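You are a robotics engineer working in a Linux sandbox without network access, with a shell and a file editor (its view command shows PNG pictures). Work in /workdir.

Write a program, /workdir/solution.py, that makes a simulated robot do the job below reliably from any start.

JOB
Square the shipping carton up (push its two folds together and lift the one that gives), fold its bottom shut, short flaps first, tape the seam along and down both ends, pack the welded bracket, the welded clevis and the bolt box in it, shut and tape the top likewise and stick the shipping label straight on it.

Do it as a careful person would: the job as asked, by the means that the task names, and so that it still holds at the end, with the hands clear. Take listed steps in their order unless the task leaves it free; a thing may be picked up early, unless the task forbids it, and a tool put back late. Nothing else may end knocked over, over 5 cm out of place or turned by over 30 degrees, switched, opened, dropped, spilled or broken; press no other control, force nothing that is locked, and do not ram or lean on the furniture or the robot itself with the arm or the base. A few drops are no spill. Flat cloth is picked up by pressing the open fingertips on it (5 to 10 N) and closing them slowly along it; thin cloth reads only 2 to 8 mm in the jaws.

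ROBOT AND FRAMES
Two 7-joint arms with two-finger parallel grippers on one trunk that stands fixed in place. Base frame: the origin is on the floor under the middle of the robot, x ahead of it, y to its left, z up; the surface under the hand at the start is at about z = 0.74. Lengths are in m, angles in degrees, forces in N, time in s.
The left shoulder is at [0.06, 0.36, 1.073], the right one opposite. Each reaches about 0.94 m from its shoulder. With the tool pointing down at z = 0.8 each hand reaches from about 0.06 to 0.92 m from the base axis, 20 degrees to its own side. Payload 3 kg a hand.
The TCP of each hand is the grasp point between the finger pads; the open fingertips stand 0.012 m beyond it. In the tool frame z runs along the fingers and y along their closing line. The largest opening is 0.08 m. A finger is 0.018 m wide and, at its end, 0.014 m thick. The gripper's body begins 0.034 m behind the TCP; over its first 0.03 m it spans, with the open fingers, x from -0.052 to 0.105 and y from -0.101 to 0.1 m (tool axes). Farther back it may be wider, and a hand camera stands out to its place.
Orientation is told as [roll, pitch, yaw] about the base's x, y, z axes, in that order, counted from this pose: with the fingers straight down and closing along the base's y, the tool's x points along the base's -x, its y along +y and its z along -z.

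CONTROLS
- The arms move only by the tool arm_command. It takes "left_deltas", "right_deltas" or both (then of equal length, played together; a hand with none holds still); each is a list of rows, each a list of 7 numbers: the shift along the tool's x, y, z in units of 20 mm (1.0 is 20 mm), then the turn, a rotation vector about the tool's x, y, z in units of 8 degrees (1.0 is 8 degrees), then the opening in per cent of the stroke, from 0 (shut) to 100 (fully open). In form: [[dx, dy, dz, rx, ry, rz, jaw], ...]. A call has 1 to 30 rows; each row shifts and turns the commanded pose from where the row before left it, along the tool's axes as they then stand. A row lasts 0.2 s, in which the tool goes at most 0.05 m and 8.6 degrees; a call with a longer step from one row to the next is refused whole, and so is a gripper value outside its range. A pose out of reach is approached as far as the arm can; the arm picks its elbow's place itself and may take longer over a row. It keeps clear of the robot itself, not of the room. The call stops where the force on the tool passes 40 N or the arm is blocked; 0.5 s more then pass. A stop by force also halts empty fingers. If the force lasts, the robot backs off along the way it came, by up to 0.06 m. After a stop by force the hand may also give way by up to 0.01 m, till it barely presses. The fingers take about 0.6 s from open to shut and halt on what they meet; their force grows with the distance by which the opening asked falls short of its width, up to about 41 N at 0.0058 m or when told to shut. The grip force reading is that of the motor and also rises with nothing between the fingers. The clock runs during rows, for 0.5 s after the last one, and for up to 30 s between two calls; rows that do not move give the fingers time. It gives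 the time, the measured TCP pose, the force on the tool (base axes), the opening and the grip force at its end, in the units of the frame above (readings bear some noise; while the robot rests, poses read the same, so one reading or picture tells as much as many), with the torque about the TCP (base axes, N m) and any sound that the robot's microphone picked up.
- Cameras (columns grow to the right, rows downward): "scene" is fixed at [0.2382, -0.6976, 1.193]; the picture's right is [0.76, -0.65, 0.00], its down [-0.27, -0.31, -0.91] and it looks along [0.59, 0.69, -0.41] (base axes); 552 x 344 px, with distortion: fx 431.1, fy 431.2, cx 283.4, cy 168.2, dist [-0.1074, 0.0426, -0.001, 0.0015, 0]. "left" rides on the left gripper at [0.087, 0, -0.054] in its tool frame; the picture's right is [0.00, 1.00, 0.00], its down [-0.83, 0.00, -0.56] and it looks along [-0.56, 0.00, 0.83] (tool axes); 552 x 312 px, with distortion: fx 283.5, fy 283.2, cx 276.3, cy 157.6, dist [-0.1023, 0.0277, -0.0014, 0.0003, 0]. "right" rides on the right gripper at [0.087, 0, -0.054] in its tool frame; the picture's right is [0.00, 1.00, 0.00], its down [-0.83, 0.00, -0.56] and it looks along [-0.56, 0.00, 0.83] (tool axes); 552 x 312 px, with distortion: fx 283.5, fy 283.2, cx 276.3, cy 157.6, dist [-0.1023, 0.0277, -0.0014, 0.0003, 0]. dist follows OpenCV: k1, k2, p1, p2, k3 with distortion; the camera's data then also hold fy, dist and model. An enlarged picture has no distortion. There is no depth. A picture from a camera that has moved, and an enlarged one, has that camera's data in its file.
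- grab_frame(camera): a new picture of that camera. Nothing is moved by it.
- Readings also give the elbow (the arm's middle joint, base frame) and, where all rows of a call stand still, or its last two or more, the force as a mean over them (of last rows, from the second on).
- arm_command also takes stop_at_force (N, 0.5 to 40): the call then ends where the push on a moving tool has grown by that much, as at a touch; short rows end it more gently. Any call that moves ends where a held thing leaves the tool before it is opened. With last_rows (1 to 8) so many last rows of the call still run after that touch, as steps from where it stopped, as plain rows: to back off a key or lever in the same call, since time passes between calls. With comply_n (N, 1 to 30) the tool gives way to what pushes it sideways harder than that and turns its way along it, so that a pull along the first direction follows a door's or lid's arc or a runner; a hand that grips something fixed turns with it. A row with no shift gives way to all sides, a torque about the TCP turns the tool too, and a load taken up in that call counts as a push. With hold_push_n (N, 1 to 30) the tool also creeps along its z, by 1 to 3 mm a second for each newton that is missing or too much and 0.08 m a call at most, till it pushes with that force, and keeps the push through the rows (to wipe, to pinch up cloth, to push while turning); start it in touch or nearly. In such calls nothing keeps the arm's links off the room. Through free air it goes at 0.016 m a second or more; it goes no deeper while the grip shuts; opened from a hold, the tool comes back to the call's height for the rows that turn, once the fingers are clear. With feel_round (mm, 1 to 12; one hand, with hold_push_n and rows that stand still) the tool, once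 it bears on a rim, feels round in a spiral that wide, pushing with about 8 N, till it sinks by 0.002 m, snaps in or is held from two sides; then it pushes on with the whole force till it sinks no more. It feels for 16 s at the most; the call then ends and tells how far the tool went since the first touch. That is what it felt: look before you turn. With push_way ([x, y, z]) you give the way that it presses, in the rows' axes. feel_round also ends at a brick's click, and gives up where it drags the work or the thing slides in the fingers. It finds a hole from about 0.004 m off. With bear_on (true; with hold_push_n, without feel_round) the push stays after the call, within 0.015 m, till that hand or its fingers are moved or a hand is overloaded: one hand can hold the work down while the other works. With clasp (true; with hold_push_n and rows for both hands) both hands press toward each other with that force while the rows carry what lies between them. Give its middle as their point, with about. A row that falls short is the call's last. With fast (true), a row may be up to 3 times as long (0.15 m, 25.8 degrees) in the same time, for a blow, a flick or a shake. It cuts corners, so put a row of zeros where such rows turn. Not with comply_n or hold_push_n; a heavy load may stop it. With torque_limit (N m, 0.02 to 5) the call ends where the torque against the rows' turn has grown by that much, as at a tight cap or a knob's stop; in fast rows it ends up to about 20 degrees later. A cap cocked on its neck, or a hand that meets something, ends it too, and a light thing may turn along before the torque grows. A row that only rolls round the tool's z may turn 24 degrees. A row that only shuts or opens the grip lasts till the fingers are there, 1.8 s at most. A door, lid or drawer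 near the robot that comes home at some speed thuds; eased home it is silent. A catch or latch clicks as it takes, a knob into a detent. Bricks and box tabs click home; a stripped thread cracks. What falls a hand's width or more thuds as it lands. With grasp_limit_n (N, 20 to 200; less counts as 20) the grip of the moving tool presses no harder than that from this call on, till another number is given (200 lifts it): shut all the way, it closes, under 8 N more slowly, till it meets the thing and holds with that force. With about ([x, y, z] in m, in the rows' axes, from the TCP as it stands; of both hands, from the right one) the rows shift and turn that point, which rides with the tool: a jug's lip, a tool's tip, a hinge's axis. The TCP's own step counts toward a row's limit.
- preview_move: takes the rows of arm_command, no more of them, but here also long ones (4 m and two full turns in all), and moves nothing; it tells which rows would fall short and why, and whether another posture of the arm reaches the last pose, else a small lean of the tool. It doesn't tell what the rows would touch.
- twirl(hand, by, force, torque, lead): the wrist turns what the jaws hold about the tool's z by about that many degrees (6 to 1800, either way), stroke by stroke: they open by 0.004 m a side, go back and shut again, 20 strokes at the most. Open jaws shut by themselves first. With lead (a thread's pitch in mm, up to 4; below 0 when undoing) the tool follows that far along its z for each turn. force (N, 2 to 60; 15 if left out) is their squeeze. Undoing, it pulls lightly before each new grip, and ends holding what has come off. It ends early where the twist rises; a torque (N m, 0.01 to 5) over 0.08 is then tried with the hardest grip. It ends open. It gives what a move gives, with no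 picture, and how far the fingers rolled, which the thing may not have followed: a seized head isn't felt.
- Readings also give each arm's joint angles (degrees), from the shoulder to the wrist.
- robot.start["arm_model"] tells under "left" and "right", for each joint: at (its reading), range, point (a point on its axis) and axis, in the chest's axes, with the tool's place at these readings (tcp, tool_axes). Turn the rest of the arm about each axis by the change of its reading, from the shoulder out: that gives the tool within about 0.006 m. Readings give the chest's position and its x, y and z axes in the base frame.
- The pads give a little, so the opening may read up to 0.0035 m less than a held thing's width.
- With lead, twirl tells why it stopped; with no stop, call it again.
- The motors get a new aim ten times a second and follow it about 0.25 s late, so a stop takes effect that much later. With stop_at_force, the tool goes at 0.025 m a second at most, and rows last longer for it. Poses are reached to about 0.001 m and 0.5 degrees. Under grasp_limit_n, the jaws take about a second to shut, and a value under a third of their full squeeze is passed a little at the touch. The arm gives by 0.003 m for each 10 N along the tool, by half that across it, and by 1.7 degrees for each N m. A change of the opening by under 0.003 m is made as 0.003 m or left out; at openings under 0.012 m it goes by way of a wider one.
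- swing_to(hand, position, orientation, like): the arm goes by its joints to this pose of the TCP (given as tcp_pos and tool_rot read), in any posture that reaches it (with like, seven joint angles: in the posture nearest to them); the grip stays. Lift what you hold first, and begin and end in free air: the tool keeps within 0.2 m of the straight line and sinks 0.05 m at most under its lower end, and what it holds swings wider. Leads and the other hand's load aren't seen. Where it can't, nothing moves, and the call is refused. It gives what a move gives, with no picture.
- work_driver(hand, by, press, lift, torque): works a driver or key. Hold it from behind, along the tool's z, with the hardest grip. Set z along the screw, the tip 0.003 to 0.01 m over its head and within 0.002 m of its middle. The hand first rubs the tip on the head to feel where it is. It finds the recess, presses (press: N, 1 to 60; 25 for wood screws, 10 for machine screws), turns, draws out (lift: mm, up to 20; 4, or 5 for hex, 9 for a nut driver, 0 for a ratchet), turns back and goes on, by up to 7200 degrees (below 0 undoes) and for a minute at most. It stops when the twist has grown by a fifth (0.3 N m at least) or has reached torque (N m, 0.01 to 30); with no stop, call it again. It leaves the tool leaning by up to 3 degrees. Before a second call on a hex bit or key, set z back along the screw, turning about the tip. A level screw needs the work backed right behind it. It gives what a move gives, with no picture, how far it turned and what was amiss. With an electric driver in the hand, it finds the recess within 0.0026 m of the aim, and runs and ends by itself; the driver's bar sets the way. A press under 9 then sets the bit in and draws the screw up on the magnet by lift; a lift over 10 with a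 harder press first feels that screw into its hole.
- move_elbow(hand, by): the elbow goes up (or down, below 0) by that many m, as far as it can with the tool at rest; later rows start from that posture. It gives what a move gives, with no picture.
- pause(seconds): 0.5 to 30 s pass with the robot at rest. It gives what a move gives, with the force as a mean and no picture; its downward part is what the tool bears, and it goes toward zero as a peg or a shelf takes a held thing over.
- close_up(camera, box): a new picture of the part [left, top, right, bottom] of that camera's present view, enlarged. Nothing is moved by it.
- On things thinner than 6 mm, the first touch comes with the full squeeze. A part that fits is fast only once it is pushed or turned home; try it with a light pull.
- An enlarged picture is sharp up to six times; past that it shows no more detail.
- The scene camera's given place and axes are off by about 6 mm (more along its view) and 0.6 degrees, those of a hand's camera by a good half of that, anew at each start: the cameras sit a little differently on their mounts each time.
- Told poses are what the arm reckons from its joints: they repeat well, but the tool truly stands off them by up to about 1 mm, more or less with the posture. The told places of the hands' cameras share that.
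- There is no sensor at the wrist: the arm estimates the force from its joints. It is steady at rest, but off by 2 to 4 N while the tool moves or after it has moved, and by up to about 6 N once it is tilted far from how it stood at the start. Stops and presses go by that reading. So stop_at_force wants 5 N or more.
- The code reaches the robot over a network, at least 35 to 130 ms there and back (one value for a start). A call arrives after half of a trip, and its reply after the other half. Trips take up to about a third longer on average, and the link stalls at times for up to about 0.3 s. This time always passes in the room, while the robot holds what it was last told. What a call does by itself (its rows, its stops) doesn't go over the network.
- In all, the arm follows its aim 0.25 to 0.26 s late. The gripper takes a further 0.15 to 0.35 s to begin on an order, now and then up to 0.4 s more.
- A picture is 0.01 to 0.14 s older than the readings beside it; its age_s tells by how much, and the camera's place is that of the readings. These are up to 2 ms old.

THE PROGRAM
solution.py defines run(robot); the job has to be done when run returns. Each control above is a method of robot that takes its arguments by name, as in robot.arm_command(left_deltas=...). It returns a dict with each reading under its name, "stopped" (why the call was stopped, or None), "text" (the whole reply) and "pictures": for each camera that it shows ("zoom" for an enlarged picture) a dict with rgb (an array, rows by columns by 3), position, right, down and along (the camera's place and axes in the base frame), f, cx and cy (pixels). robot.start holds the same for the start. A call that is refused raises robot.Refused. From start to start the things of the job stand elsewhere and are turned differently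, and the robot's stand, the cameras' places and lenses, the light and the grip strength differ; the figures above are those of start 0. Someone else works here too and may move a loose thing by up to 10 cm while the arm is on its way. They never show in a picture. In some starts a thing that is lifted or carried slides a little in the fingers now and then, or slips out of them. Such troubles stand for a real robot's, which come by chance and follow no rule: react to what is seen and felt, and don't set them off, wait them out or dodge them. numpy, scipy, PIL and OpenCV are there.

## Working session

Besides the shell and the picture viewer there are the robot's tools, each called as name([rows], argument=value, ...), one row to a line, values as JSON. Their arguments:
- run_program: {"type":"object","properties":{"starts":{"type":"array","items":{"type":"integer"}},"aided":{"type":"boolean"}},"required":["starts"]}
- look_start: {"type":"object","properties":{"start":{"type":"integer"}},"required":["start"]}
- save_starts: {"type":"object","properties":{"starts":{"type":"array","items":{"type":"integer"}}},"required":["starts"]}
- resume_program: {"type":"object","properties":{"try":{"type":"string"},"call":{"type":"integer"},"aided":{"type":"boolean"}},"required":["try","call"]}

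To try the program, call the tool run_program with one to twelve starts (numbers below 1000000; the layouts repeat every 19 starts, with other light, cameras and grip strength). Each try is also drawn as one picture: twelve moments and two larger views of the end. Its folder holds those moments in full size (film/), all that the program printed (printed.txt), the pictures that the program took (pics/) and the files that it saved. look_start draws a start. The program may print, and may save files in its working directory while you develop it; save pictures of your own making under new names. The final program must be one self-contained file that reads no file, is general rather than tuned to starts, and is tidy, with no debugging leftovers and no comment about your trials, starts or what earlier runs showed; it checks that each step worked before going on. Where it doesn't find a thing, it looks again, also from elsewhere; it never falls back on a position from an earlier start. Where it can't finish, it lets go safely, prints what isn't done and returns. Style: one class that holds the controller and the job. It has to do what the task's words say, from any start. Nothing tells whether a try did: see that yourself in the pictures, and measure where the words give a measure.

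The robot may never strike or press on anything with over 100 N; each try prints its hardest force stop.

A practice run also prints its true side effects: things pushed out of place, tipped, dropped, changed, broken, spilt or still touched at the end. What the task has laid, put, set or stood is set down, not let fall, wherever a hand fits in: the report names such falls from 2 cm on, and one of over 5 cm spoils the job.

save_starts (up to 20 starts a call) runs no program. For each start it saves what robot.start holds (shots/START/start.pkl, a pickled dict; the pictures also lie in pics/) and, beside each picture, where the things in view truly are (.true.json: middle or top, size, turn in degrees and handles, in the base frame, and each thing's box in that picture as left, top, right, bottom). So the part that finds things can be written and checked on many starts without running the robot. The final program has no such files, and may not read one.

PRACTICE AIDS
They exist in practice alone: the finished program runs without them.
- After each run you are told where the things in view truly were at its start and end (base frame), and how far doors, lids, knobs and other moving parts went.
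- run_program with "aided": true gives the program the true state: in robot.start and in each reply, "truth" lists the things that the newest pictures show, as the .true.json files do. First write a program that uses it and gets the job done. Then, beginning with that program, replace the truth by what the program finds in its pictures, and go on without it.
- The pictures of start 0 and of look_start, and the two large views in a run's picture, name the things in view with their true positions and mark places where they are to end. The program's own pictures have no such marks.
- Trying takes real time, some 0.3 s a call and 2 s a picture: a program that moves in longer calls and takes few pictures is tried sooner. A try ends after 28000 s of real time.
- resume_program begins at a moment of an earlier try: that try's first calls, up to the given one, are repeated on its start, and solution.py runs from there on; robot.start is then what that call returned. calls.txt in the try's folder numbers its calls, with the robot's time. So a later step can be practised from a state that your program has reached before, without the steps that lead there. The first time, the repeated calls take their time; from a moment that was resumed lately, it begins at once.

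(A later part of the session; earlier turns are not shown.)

```bash
cd /workdir; cat src/c_vision.py src/d_find.py
```

```text
    # ------------------------------------------------------------------ seeing

    def shoot(self, side):
        """A new picture of that hand's camera: undistorted, as tint and light, with the hands masked out."""
        picture = self.robot.grab_frame(camera=side)["pictures"][side]
        lens = np.array([[picture["f"], 0, picture["cx"]], [0, picture.get("fy", picture["f"]), picture["cy"]], [0, 0, 1]])
        rgb = cv2.undistort(np.asarray(picture["rgb"], np.float32), lens, np.array(picture.get("dist", [0.0] * 5)))
        rgb = cv2.GaussianBlur(rgb, (0, 0), 0.8) + 4
        light = rgb[..., 1]
        tint = np.log(rgb[..., ::2] / light[..., None])
        if side not in self.grey:
            table = (light > np.median(light)) & (np.abs(tint - [0.03, -0.07]).max(axis=2) < 0.16)
            self.grey[side] = np.median(tint[table], axis=0), np.median(light[table])
        view = {"side": side, "lens": lens, "origin": np.array(picture["position"]),
                "axes": np.column_stack([picture["right"], picture["down"], picture["along"]]),
                "tint": tint - self.grey[side][0], "light": light / self.grey[side][1]}
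        hands = []
        for each in SIGN:
            position, rotation = self.pose(each)
            solids = hand_shape(self.state[each + "_width"])[:2 if each == side else None]
            hands += [solid @ rotation.T + position for solid in solids]
        view["open"] = cv2.dilate(self.paint(view, hands), np.ones((13, 13))) == 0
        return view

    def camera(self, view, mount=None):
        """The true place and axes of a view's camera; mount is its shift and turn on the hand."""
        mount = self.mount[view["side"]] if mount is None else mount
        return view["origin"] + view["axes"] @ mount[:3], view["axes"] @ Rotation.from_rotvec(mount[3:]).as_matrix()

    def project(self, view, points, mount=None):
        origin, frame = self.camera(view, mount)
        local = (points - origin) @ frame @ view["lens"].T
        return local[..., :2] / np.maximum(local[..., 2:], 0.02)

    def ground(self, view, pixel, height):
        """The point at that height which shows in this pixel."""
        origin, frame = self.camera(view)
        ray = frame @ np.linalg.solve(view["lens"], [pixel[0], pixel[1], 1.0])
        return origin + ray * (height - origin[2]) / min(ray[2], -1e-3)

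    def paint(self, view, solids):
        """The pixels that the solids cover."""
        canvas = np.zeros(view["light"].shape, np.uint8)
        origin, frame = self.camera(view)
        for solid in solids:
            if ((solid - origin) @ frame[:, 2]).min() > 0.005:
                hull = cv2.convexHull((self.project(view, solid) * 8).astype(np.int32))
                cv2.fillConvexPoly(canvas, hull, 1, shift=3)
        return canvas

    def sample(self, view, image, points):
        """The image's values at these points of the room; nan where they are out of sight."""
        pixels = self.project(view, points).astype(np.float32).reshape(-1, points.shape[-2], 2)
        image = np.where(view["open"], image, np.nan).astype(np.float32)
        return cv2.remap(image, pixels, None, cv2.INTER_LINEAR, borderValue=np.nan).reshape(points.shape[:-1])

    def colour(self, view, name):
        """How much each pixel looks like the named thing, from 0 to 1."""
        if name not in view:
            tint, light = view["tint"], view["light"]
            if name == "feeder":
                share = (0.9 - light) / 0.5 * (np.abs(cv2.blur(tint, (3, 3)) - [-0.08, 0.19]).max(axis=2) < 0.14)
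            elif name == "label":
                share = cv2.morphologyEx((light - 0.3) / 0.6 * (tint[..., 1] > -0.1), cv2.MORPH_CLOSE, np.ones((5, 5)))
            else:
                r, b = TINTS[name]
                size = np.hypot(r, b)
                along, aside = tint @ [r / size, b / size], tint @ [b / size, -r / size]
                share = along / size * (np.abs(aside) < 0.08 + 0.25 * along)
            share = np.clip(share, 0, 1).astype(np.float32)
            if name not in ("card", "tape", "label"):
                inside = np.zeros(share.shape, np.uint8)
                for outline in self.blobs(share * view["open"]):
                    cv2.fillPoly(inside, [cv2.convexHull(outline) if name in ("bolt box", "feeder") else outline], 1)
                share = np.maximum(share, cv2.erode(inside, np.ones((5, 5))))
            view[name] = share
        return view[name]

    @staticmethod
    def blobs(share):
        outlines = cv2.findContours((share > 0.5).astype(np.uint8), cv2.RETR_EXTERNAL, cv2.CHAIN_APPROX_SIMPLE)[0]
        return sorted((o for o in outlines if cv2.contourArea(o) > 80), key=cv2.contourArea, reverse=True)

    def cover(self, views, name, solids):
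        """Pixels of the solids that show the colour, less those that don't."""
        return sum(((2 * self.colour(view, name) - 1) * view["open"])[self.paint(view, solids) > 0].sum() for view in views)

    @staticmethod
    def silhouette(pixels, sizes):
        """Points along the outer outline of projected solids, as weights on their corners, with outward normals."""
        hulls = []
        for start, size in zip(np.cumsum([0] + sizes), sizes):
            first = start + cv2.convexHull(pixels[start:start + size].astype(np.float32), returnPoints=False).ravel()
            second = np.roll(first, -1)
            step = pixels[second] - pixels[first]
            length = np.linalg.norm(step, axis=1) + 1e-9
            normal = step[:, ::-1] * [1, -1] / length[:, None]
            hulls.append((first, second, length, normal))
        first, second, length, normal = (np.concatenate(part) for part in zip(*hulls))
        counts = np.minimum(np.round(length / 4), 150).astype(int)
        edge = np.repeat(np.arange(len(first)), counts)
        share = (np.arange(len(edge)) - np.repeat(np.cumsum(counts) - counts, counts) + 0.5) / counts[edge]
        weights = np.zeros((len(edge), len(pixels)))
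        weights[np.arange(len(edge)), first[edge]] = 1 - share
        weights[np.arange(len(edge)), second[edge]] = share
        beyond = weights @ pixels + 0.4 * normal[edge]
        outer = np.ones(len(edge), bool)
        for corners, _, _, normals in hulls:
            outer &= (beyond @ normals.T - (pixels[corners] * normals).sum(axis=1)).max(axis=1) > 0
        return weights[outer], normal[edge][outer]

    def edges(self, view, name, points, normals, reach):
        """For each outline point: is it in sight, how far out the colour ends, and how clear that edge is."""
        offsets = np.arange(-reach - 3, reach + 4)
        grid = (points[:, None] + normals[:, None] * offsets[:, None]).astype(np.float32)
        profile = cv2.remap(self.colour(view, name), grid, None, cv2.INTER_LINEAR)
        free = cv2.remap(view["open"].astype(np.float32), grid, None, cv2.INTER_NEAREST)
        windows = np.lib.stride_tricks.sliding_window_view(profile, 7, axis=1)
        fall = windows @ [0.2, 0.4, 0.4, 0, -0.4, -0.4, -0.2] * free[:, :-6] * free[:, 6:]
        best = (fall * np.exp(-0.5 * (offsets[3:-3] / reach) ** 2)).argmax(axis=1)
        rows = np.arange(len(points))
        window = windows[rows, best]
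        high, low = window[:, :3].max(axis=1), window[:, 4:].min(axis=1)
        fine = np.clip((window[:, 1:6] - low[:, None]) / (high - low + 1e-3)[:, None], 0, 1).sum(axis=1) - 2.5
        return free[:, reach] * free[:, reach + 6] > 0, best - reach + fine, fall[rows, best]

    def fit(self, views, name, model, guess, spread, calibrate=False):
        """The model's values that lay its outline on the colour's edges, and the share of the outline that matches."""
        count = len(guess)
        if calibrate:
            guess, spread = [*guess, *np.zeros(12)], [*spread, *np.tile([0.004] * 3 + [0.006] * 3, 2)]
        guess, spread = np.array(guess, float), np.array(spread, float)
        values, match = guess.copy(), 0.0
        for reach in (20, 12, 8, 5, 3, 3):
            trials = values + np.vstack([0 * spread, np.diag(spread) * 0.01])
            shapes = [model(trial[:count]) for trial in trials]
            matrix, target, seen, hits = [np.eye(len(values))], [(guess - values) / spread], 0, 0
            for view in views:
                at = count + 6 * (view["side"] == "right")
                pixels = np.array([self.project(view, np.vstack(shape), trial[at:at + 6] if calibrate else None)
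                                   for shape, trial in zip(shapes, trials)])
                weights, normals = self.silhouette(pixels[0], [len(solid) for solid in shapes[0]])
                if not len(weights):
                    continue
                visible, miss, clear = self.edges(view, name, weights @ pixels[0], normals, reach)
                good = visible & (clear > 0.35)
                trust = 0.4 * good / np.sqrt(1 + (3 * miss / reach) ** 2)
                slopes = ((weights @ (pixels[1:] - pixels[0])) * normals).sum(axis=2).T / 0.01
                matrix.append(slopes * trust[:, None])
                target.append(miss * trust)
                seen, hits = seen + visible.sum(), hits + (good & (np.abs(miss) < 2)).sum()
            values = values + spread * np.linalg.lstsq(np.vstack(matrix), np.concatenate(target), rcond=None)[0]
            match = hits / max(seen, 25)
        return values, match

    def search(self, views, name, model, guesses, spread, keep=3):
        """Fits the few guesses that cover the colour best; gives the best fit."""
        guesses = sorted(guesses, key=lambda guess: -self.cover(views, name, model(guess)))[:keep]
        fits = [self.fit(views, name, model, guess, spread) for guess in guesses]
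        return max(fits, key=lambda found: found[1], default=(None, 0.0))

    def spots(self, views, name, height):
        """Where the colour's larger blobs lie on the work top."""
        found = []
        for view in views:
            for outline in self.blobs(self.colour(view, name) * view["open"])[:6]:
                moments = cv2.moments(outline)
                point = self.ground(view, (moments["m10"] / moments["m00"], moments["m01"] / moments["m00"]), height)
                if 0.45 < point[0] < 1.0 and -0.9 < point[1] < self.left_edge + 0.02:
                    found.append(point)
        return found

    def spot(self, views, name):
        """The place (x, y, heading) of a part, the gun or the feeder in these views, or None."""
        middle, headings = {"gun": ((0.035, 0.009, 0.056), range(-60, 91, 10)),
                            "feeder": ((0.03, 0, 0.05), range(-40, 41, 20))}.get(name, ((0, 0, 0.018), range(0, 180, 15)))
        guesses = [(*(point - turn(UP, heading) @ middle)[:2], heading)
                   for point in self.spots(views, name, TABLE + middle[2]) for heading in headings]
        place, match = self.search(views, name, lambda p: placed(SHAPES[name], p), guesses, (0.03, 0.03, 20))
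        return place if match > 0.5 else None

    def spot_flat(self, views):
        """The place of the flat carton in these views, or None."""
        guesses = [(point[0], point[1] + shift, heading, 2.0) for point in self.spots(views, "card", TABLE + 0.01)
                   for heading in range(-135, -44, 10) for shift in (-0.04, 0, 0.04)]
        place, match = self.search(views, "card", lying_carton, guesses, (0.05, 0.05, 15, 0.05))
        return place if match > 0.55 else None

    def table_edge(self, views, inward, offsets, stretch):
        """The offset along inward of the straight line, beside the given stretch, where the bright top begins."""
        lines = offsets[:, None, None] * inward + stretch[:, None] * np.abs(np.cross(UP, inward)) + UP * TABLE
        steps = np.hstack([np.log(self.sample(view, view["light"], lines + inward * 0.007)
                                  / self.sample(view, view["light"], lines - inward * 0.007)) for view in views])
        rise = np.clip(np.nan_to_num(steps), -0.25, 0.25).sum(axis=1) / (np.isfinite(steps).sum(axis=1) + 10)
        rise = np.convolve(rise, np.hanning(9), "same")
        return offsets[rise.argmax()]

    # ------------------------------------------------------------------ finding

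    def scan(self):
        """Views of the whole work top, a pair at a time."""
        for left, right, azimuth in ((0.12, -0.4, 180), (-0.02, -0.62, 160), (0.3, -0.15, 200), (0.12, -0.4, 130)):
            yield self.look(left=((0.72, left), azimuth, 22, 0.45), right=((0.72, right), 360 - azimuth, 22, 0.45))

    def find(self, name, side):
        """Looks for a thing where it was last seen, and then everywhere; notes its place."""
        for _ in range(3):
            if name in self.places:
                x, y, heading = self.places[name]
                wish = {"gun": ((x - 0.02, y, TABLE + 0.03), 260 + heading, 20, 0.26),
                        "feeder": ((x, y, TABLE + 0.07), 180 + heading, 35, 0.25)}.get(name, ((x, y), 180, 20, 0.28))
                place = self.spot(self.look(**{side: wish}), name)
                if place is not None:
                    self.places[name] = place
                    if np.hypot(place[0] - x, place[1] - y) < 0.03:
                        return place
                    continue
            self.places[name] = self.find_anywhere(name, lambda views: self.spot(views, name))
        raise RuntimeError(f"the {name} can't be made out")

    @staticmethod
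    def first_sight(name, sights):
        for place in sights:
            if place is not None:
                return place
        raise RuntimeError(f"the {name} isn't to be seen")

    def find_anywhere(self, name, spot):
        return self.first_sight(name, map(spot, self.scan()))

    def view_lying(self):
        x, y = self.places["carton"][:2]
        return self.look(left=((x, y + 0.13), 90, 35, 0.4), right=((x, y - 0.08), 290, 30, 0.38))

    def find_lying(self):
        """Notes the place and the shear of the carton while it lies on a long wall."""
        for _ in range(2):
            views = self.view_lying()
            x, y, heading, _ = self.places["carton"]
            guesses = [(x + dx, y + dy, heading, shear) for dx in (-0.06, 0, 0.06) for dy in (-0.06, 0, 0.06)
                       for shear in (2, 25, 50, 80)]
            place, match = self.search(views, "card", lying_carton, [self.places["carton"], *guesses], (0.04, 0.04, 10, 15))
            if match > 0.6:
                self.places["carton"] = place
                return place
            self.places["carton"] = self.find_anywhere("carton", self.spot_flat)
        raise RuntimeError("the lying carton can't be made out")

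    def standing_carton(self, values):
        """The upright carton; values are x, y, heading, shear and the upper flaps' angles (far, left, near, right)."""
        return placed(carton_shape(values[3], values[4:], 0 if self.level == ON_FLAPS else 90), values, self.level)

    def find_standing(self, shorts, longs, sides=SIGN):
        """Notes the place of the upright carton, whose flaps should stand about at these angles; gives their angles."""
        x, y, heading = self.places["carton"][:3]
        views = []
        for slant in (0, 35, -35):
            wishes = {side: (self.at(0, 0, -0.03), 190 - 90 * SIGN[side] + slant, 45, 0.4) for side in sides}
            views += self.look(**wishes)
            guesses = [(x + dx, y + dy, heading + turned, 90, shorts, longs, shorts, longs)
                       for dx in (0, -0.05, 0.05) for dy in (0, -0.05, 0.05) for turned in (0, -20, 20)]
            values, match = self.search(views, "card", self.standing_carton, guesses, (0.03, 0.03, 10, 4, 15, 15, 15, 15))
            if match > 0.65 and len(views) > 1:
                self.places["carton"] = values[:4]
                return values[4:]
        raise RuntimeError("the upright carton can't be made out")

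    def at(self, x, y, h=0.0):
        """The point x along the upright carton, y to its left and h over its long hinges."""
        east, north, heading = self.places["carton"][:3]
        return np.array([east, north, self.level + LONG_HINGE + h]) + way(heading) * x + way(heading + 90) * y

    @property
    def heading(self):
        return self.places["carton"][2]

    def survey(self):
        """Finds the work top's edges and all things, and learns from the flat carton how the cameras sit."""
        views = next(self.scan())
        self.front_edge = self.table_edge(views, way(0), np.arange(0.44, 0.62, 0.002), np.arange(-0.5, 0.25, 0.01))
        self.left_edge = -self.table_edge(views, way(-90), np.arange(-0.58, -0.15, 0.002), np.arange(0.58, 0.86, 0.01))
        flat = self.spot_flat(views)
        self.places["carton"] = self.find_anywhere("carton", self.spot_flat) if flat is None else flat
        views += self.view_lying()
        values, match = self.fit(views, "card", lying_carton, self.places["carton"], (0.03, 0.03, 5, 0.05), calibrate=True)
        if match > 0.6:
            self.places["carton"], self.mount["left"], self.mount["right"] = values[:4], values[4:10], values[10:]
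        for name in ("gun", "feeder", *PARTS):
            place = self.spot(views, name)
            if place is None:
                self.find(name, "right" if name == "gun" else "left")
            else:
                self.places[name] = place
```

```bash
cd /workdir; cat src/e_parts.py; ls dev; cat dev/code.sh dev/cfg.sh dev/build.sh dev/v.sh dev/lg.sh
```

```text
    # ------------------------------------------------------------------ handling the parts

    def clearance(self, points, but):
        """How far the points keep from the bounding boxes of all things but one."""
        gap = 1.0
        for name, place in self.places.items():
            if name != but:
                local = (points - [place[0], place[1], TABLE]) @ turn(UP, place[2])
                for solid in SHAPES.get(name) or CARTON_BOUNDS[self.level]:
                    gap = min(gap, np.maximum(solid.min(axis=0) - local, local - solid.max(axis=0)).max(axis=1).min())
        return gap

    def room(self, side, pose, name):
        """The clearance of a hand that is opened for the named part, at that pose and on its way there."""
        if not self.reaches(side, pose, 0.004):
            return -1.0
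        points = hand_points(PARTS[name][0] + 0.026) @ pose[1].T + pose[0]
        return min(points[:, 2].min() - TABLE, *(self.clearance(points + UP * height, name) for height in (0, 0.04, 0.08)))

    def grasps(self, name, place, packing):
        """Poses that hold a part across its width, the plainest first; for packing, those from which it hangs low enough."""
        _, deep, shallow = PARTS[name]
        if not packing:
            slide = 0.006 if name == "clevis" else 0.02
            ways = [(lean, height, aside, askew) for askew in (0, 12, -12) for aside in (0, slide, -slide)
                    for lean in (0, 20, -20, 35) for height in (deep, shallow - abs(lean) / 3000)]
        else:
            ways = [(30, 0.778, 0.025, 0), (-30, 0.778, -0.025, 0)] if name == "bolt box" else [(0, shallow, 0, 0)]
        return [(np.array([place[0], place[1], height]) + way(azimuth) * aside, hand(azimuth + askew, lean))
                for lean, height, aside, askew in ways for azimuth in 180 + wrap(place[2], 180) + np.array([0, 180])]

    def best_grasp(self, side, name, place, packing):
        """The first grasp with ample room, else the one with the most; None if there is no room."""
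        best, most = None, 0.0015
        for pose in self.grasps(name, place, packing):
            gap = self.room(side, pose, name)
            if gap > most:
                best, most = pose, gap
            if gap > 0.009:
                break
        return best

    def pick(self, side, name, packing):
        """Takes a part up after a last look from close above it; gives the grasp, or None if there is none now."""
        width = PARTS[name][0]
        for _ in range(4):
            pose = self.best_grasp(side, name, self.places[name], packing)
            if pose is None:
                return None
            self.jaw[side] = 100
            self.travel({side: raised(pose, 0.11)}, 0.98)
            before, place = self.places[name], self.spot([self.shoot(side)], name)
            self.places[name] = self.find(name, side) if place is None else place
            if place is None or np.hypot(*(place - before)[:2]) > 0.012 or abs(wrap(place[2] - before[2], 180)) > 10:
                continue
            spin = turn(UP, wrap(place[2] - before[2], 180))
            pose = spin @ (pose[0] - [*before[:2], 0]) + [*place[:2], 0], spin @ pose[1]
            self.go(side, raised(pose, 0.06), jaw=(width + 0.026) / 0.0008)
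            if not self.go(side, pose, stop_at_force=12) and abs(self.grip(side, 0) - width + 0.001) < 0.004:
                self.shift(side, UP * 0.03, step=0.01)
                return pose
            self.grip(side, (width + 0.026) / 0.0008)
            self.shift(side, UP * 0.1)
        raise RuntimeError(f"the {name} can't be gripped")

    def free_spot(self, side, name, grasp, least_y):
        """A place left of least_y where this hand can put the part, best one where the right hand can pack it from."""
        place, choices = self.places[name], []
        spin = turn(UP, wrap(200 - bearing(grasp[1][:, 0])))
        heading = wrap(place[2] + bearing(spin[:, 0]), 180)
        for x in np.arange(self.front_edge + 0.045, 0.86, 0.025):
            for y in np.arange(least_y, self.left_edge - 0.04, 0.02):
                pose = spin @ (grasp[0] - [*place[:2], 0]) + [x, y, 0], spin @ grasp[1]
                if self.reaches(side, pose, 0.015):
                    space = self.clearance(np.array([[x, y, TABLE]]), name)
                    handy = self.reaches("right", self.grasps(name, (x, y, heading), True)[0], 0.02)
                    choices.append((min(space, 0.075) + 0.012 * handy + 0.002 * y - 0.002 * x, pose, (x, y, heading)))
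        for _, pose, spot in sorted(choices, key=lambda choice: -choice[0]):
            if self.room(side, pose, name) > 0.003:
                return pose, np.array(spot)
        return None

    def relay(self, name, least_y):
        """Moves a part to a free spot left of least_y."""
        for side in SIGN:
            grasp = self.best_grasp(side, name, self.places[name], False)
            if grasp is None or self.free_spot(side, name, grasp, least_y) is None:
                continue
            self.rest(OTHER[side])
            grasp = self.pick(side, name, False)
            if grasp is not None:
                pose, spot = self.free_spot(side, name, grasp, least_y) or (grasp, self.places[name])
                self.travel({side: raised(pose, 0.015)}, 0.87 if self.level is None else 0.92)
                self.go(side, raised(pose, -0.001), stop_at_force=8)
                self.places[name] = spot
                self.grip(side, (PARTS[name][0] + 0.026) / 0.0008)
                self.shift(side, UP * 0.1)
                return
        raise RuntimeError(f"no hand can move the {name}")

    def clear_parts(self, least_y):
        """Moves the parts that are in the way of the work on the carton."""
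        for name in sorted(PARTS, key=lambda name: -self.places[name][1] if name in self.places else 0):
            if name in self.places and self.places[name][1] < least_y - 0.01 and self.places[name][0] < 0.79:
                self.repeat(lambda: self.relay(name, least_y), lambda: self.find(name, "left")[1] > least_y - 0.02)

build.sh
cfg.sh
code.sh
col.py
coll.py
ed.py
exp.py
eyetest.py
hook.py
kin.py
layouts.py
lg.sh
lib0.py
mk.sh
off.py
sheet.py
v.sh
vis.py
#!/bin/bash
# code.sh stateN rundir <<code
cd /workdir; cat > out/code.py; d=$(ls -d runs/$2* | head -1); echo "{\"code\":\"/workdir/out/code.py\",\"state\":\"/workdir/$d/state$1.pkl\"}" > out/cfg.json; python3 -c "import pickle;print('$d call',pickle.load(open('$d/state$1.pkl','rb'))['n'])"; dev/build.sh
#!/bin/bash
# cfg.sh first last [rundir] : writes cfg, builds, prints the call to resume from
cd /workdir
if [ -n "$3" ]; then d=$(ls -d runs/$3* | head -1); echo "{\"first\":$1,\"last\":$2,\"state\":\"/workdir/$d/state$1.pkl\"}" > out/cfg.json; python3 -c "import pickle;print('$d call',pickle.load(open('$d/state$1.pkl','rb'))['n'])"; else echo "{\"first\":$1,\"last\":$2}" > out/cfg.json; fi
dev/build.sh
#!/bin/bash
# build.sh [final] ; dev builds read the experiment (def exp) from dev/exp.py
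cd /workdir; cat src/[a-z]_*.py > solution.py
[ "$1" = final ] || cat dev/hook.py dev/exp.py >> solution.py
python3 -m py_compile solution.py
#!/bin/bash
# contact sheet of v_*.png of the newest run
d=${RUN:-$(ls -d /workdir/runs/*/ | sort | tail -1)}; cd $d; cut -c1-${W:-300} log.txt | tail -${N:-60}
python3 /workdir/dev/sheet.py /workdir/out/a.png ${1:-3} ${2:-1} $(ls v_*.png | sort)
#!/bin/bash
# lg.sh rundir [from-pattern] : log without pictures and joint angles
d=$(ls -d /workdir/runs/$1* | head -1); sed -n "/${2:-.}/,\$p" $d/log.txt | grep -v "^#[0-9]* pic\|^  File\|^    [a-z~]\|^  *[~^]" | sed 's/ q[-0-9,]*//g' | cut -c1-${W:-190}
```

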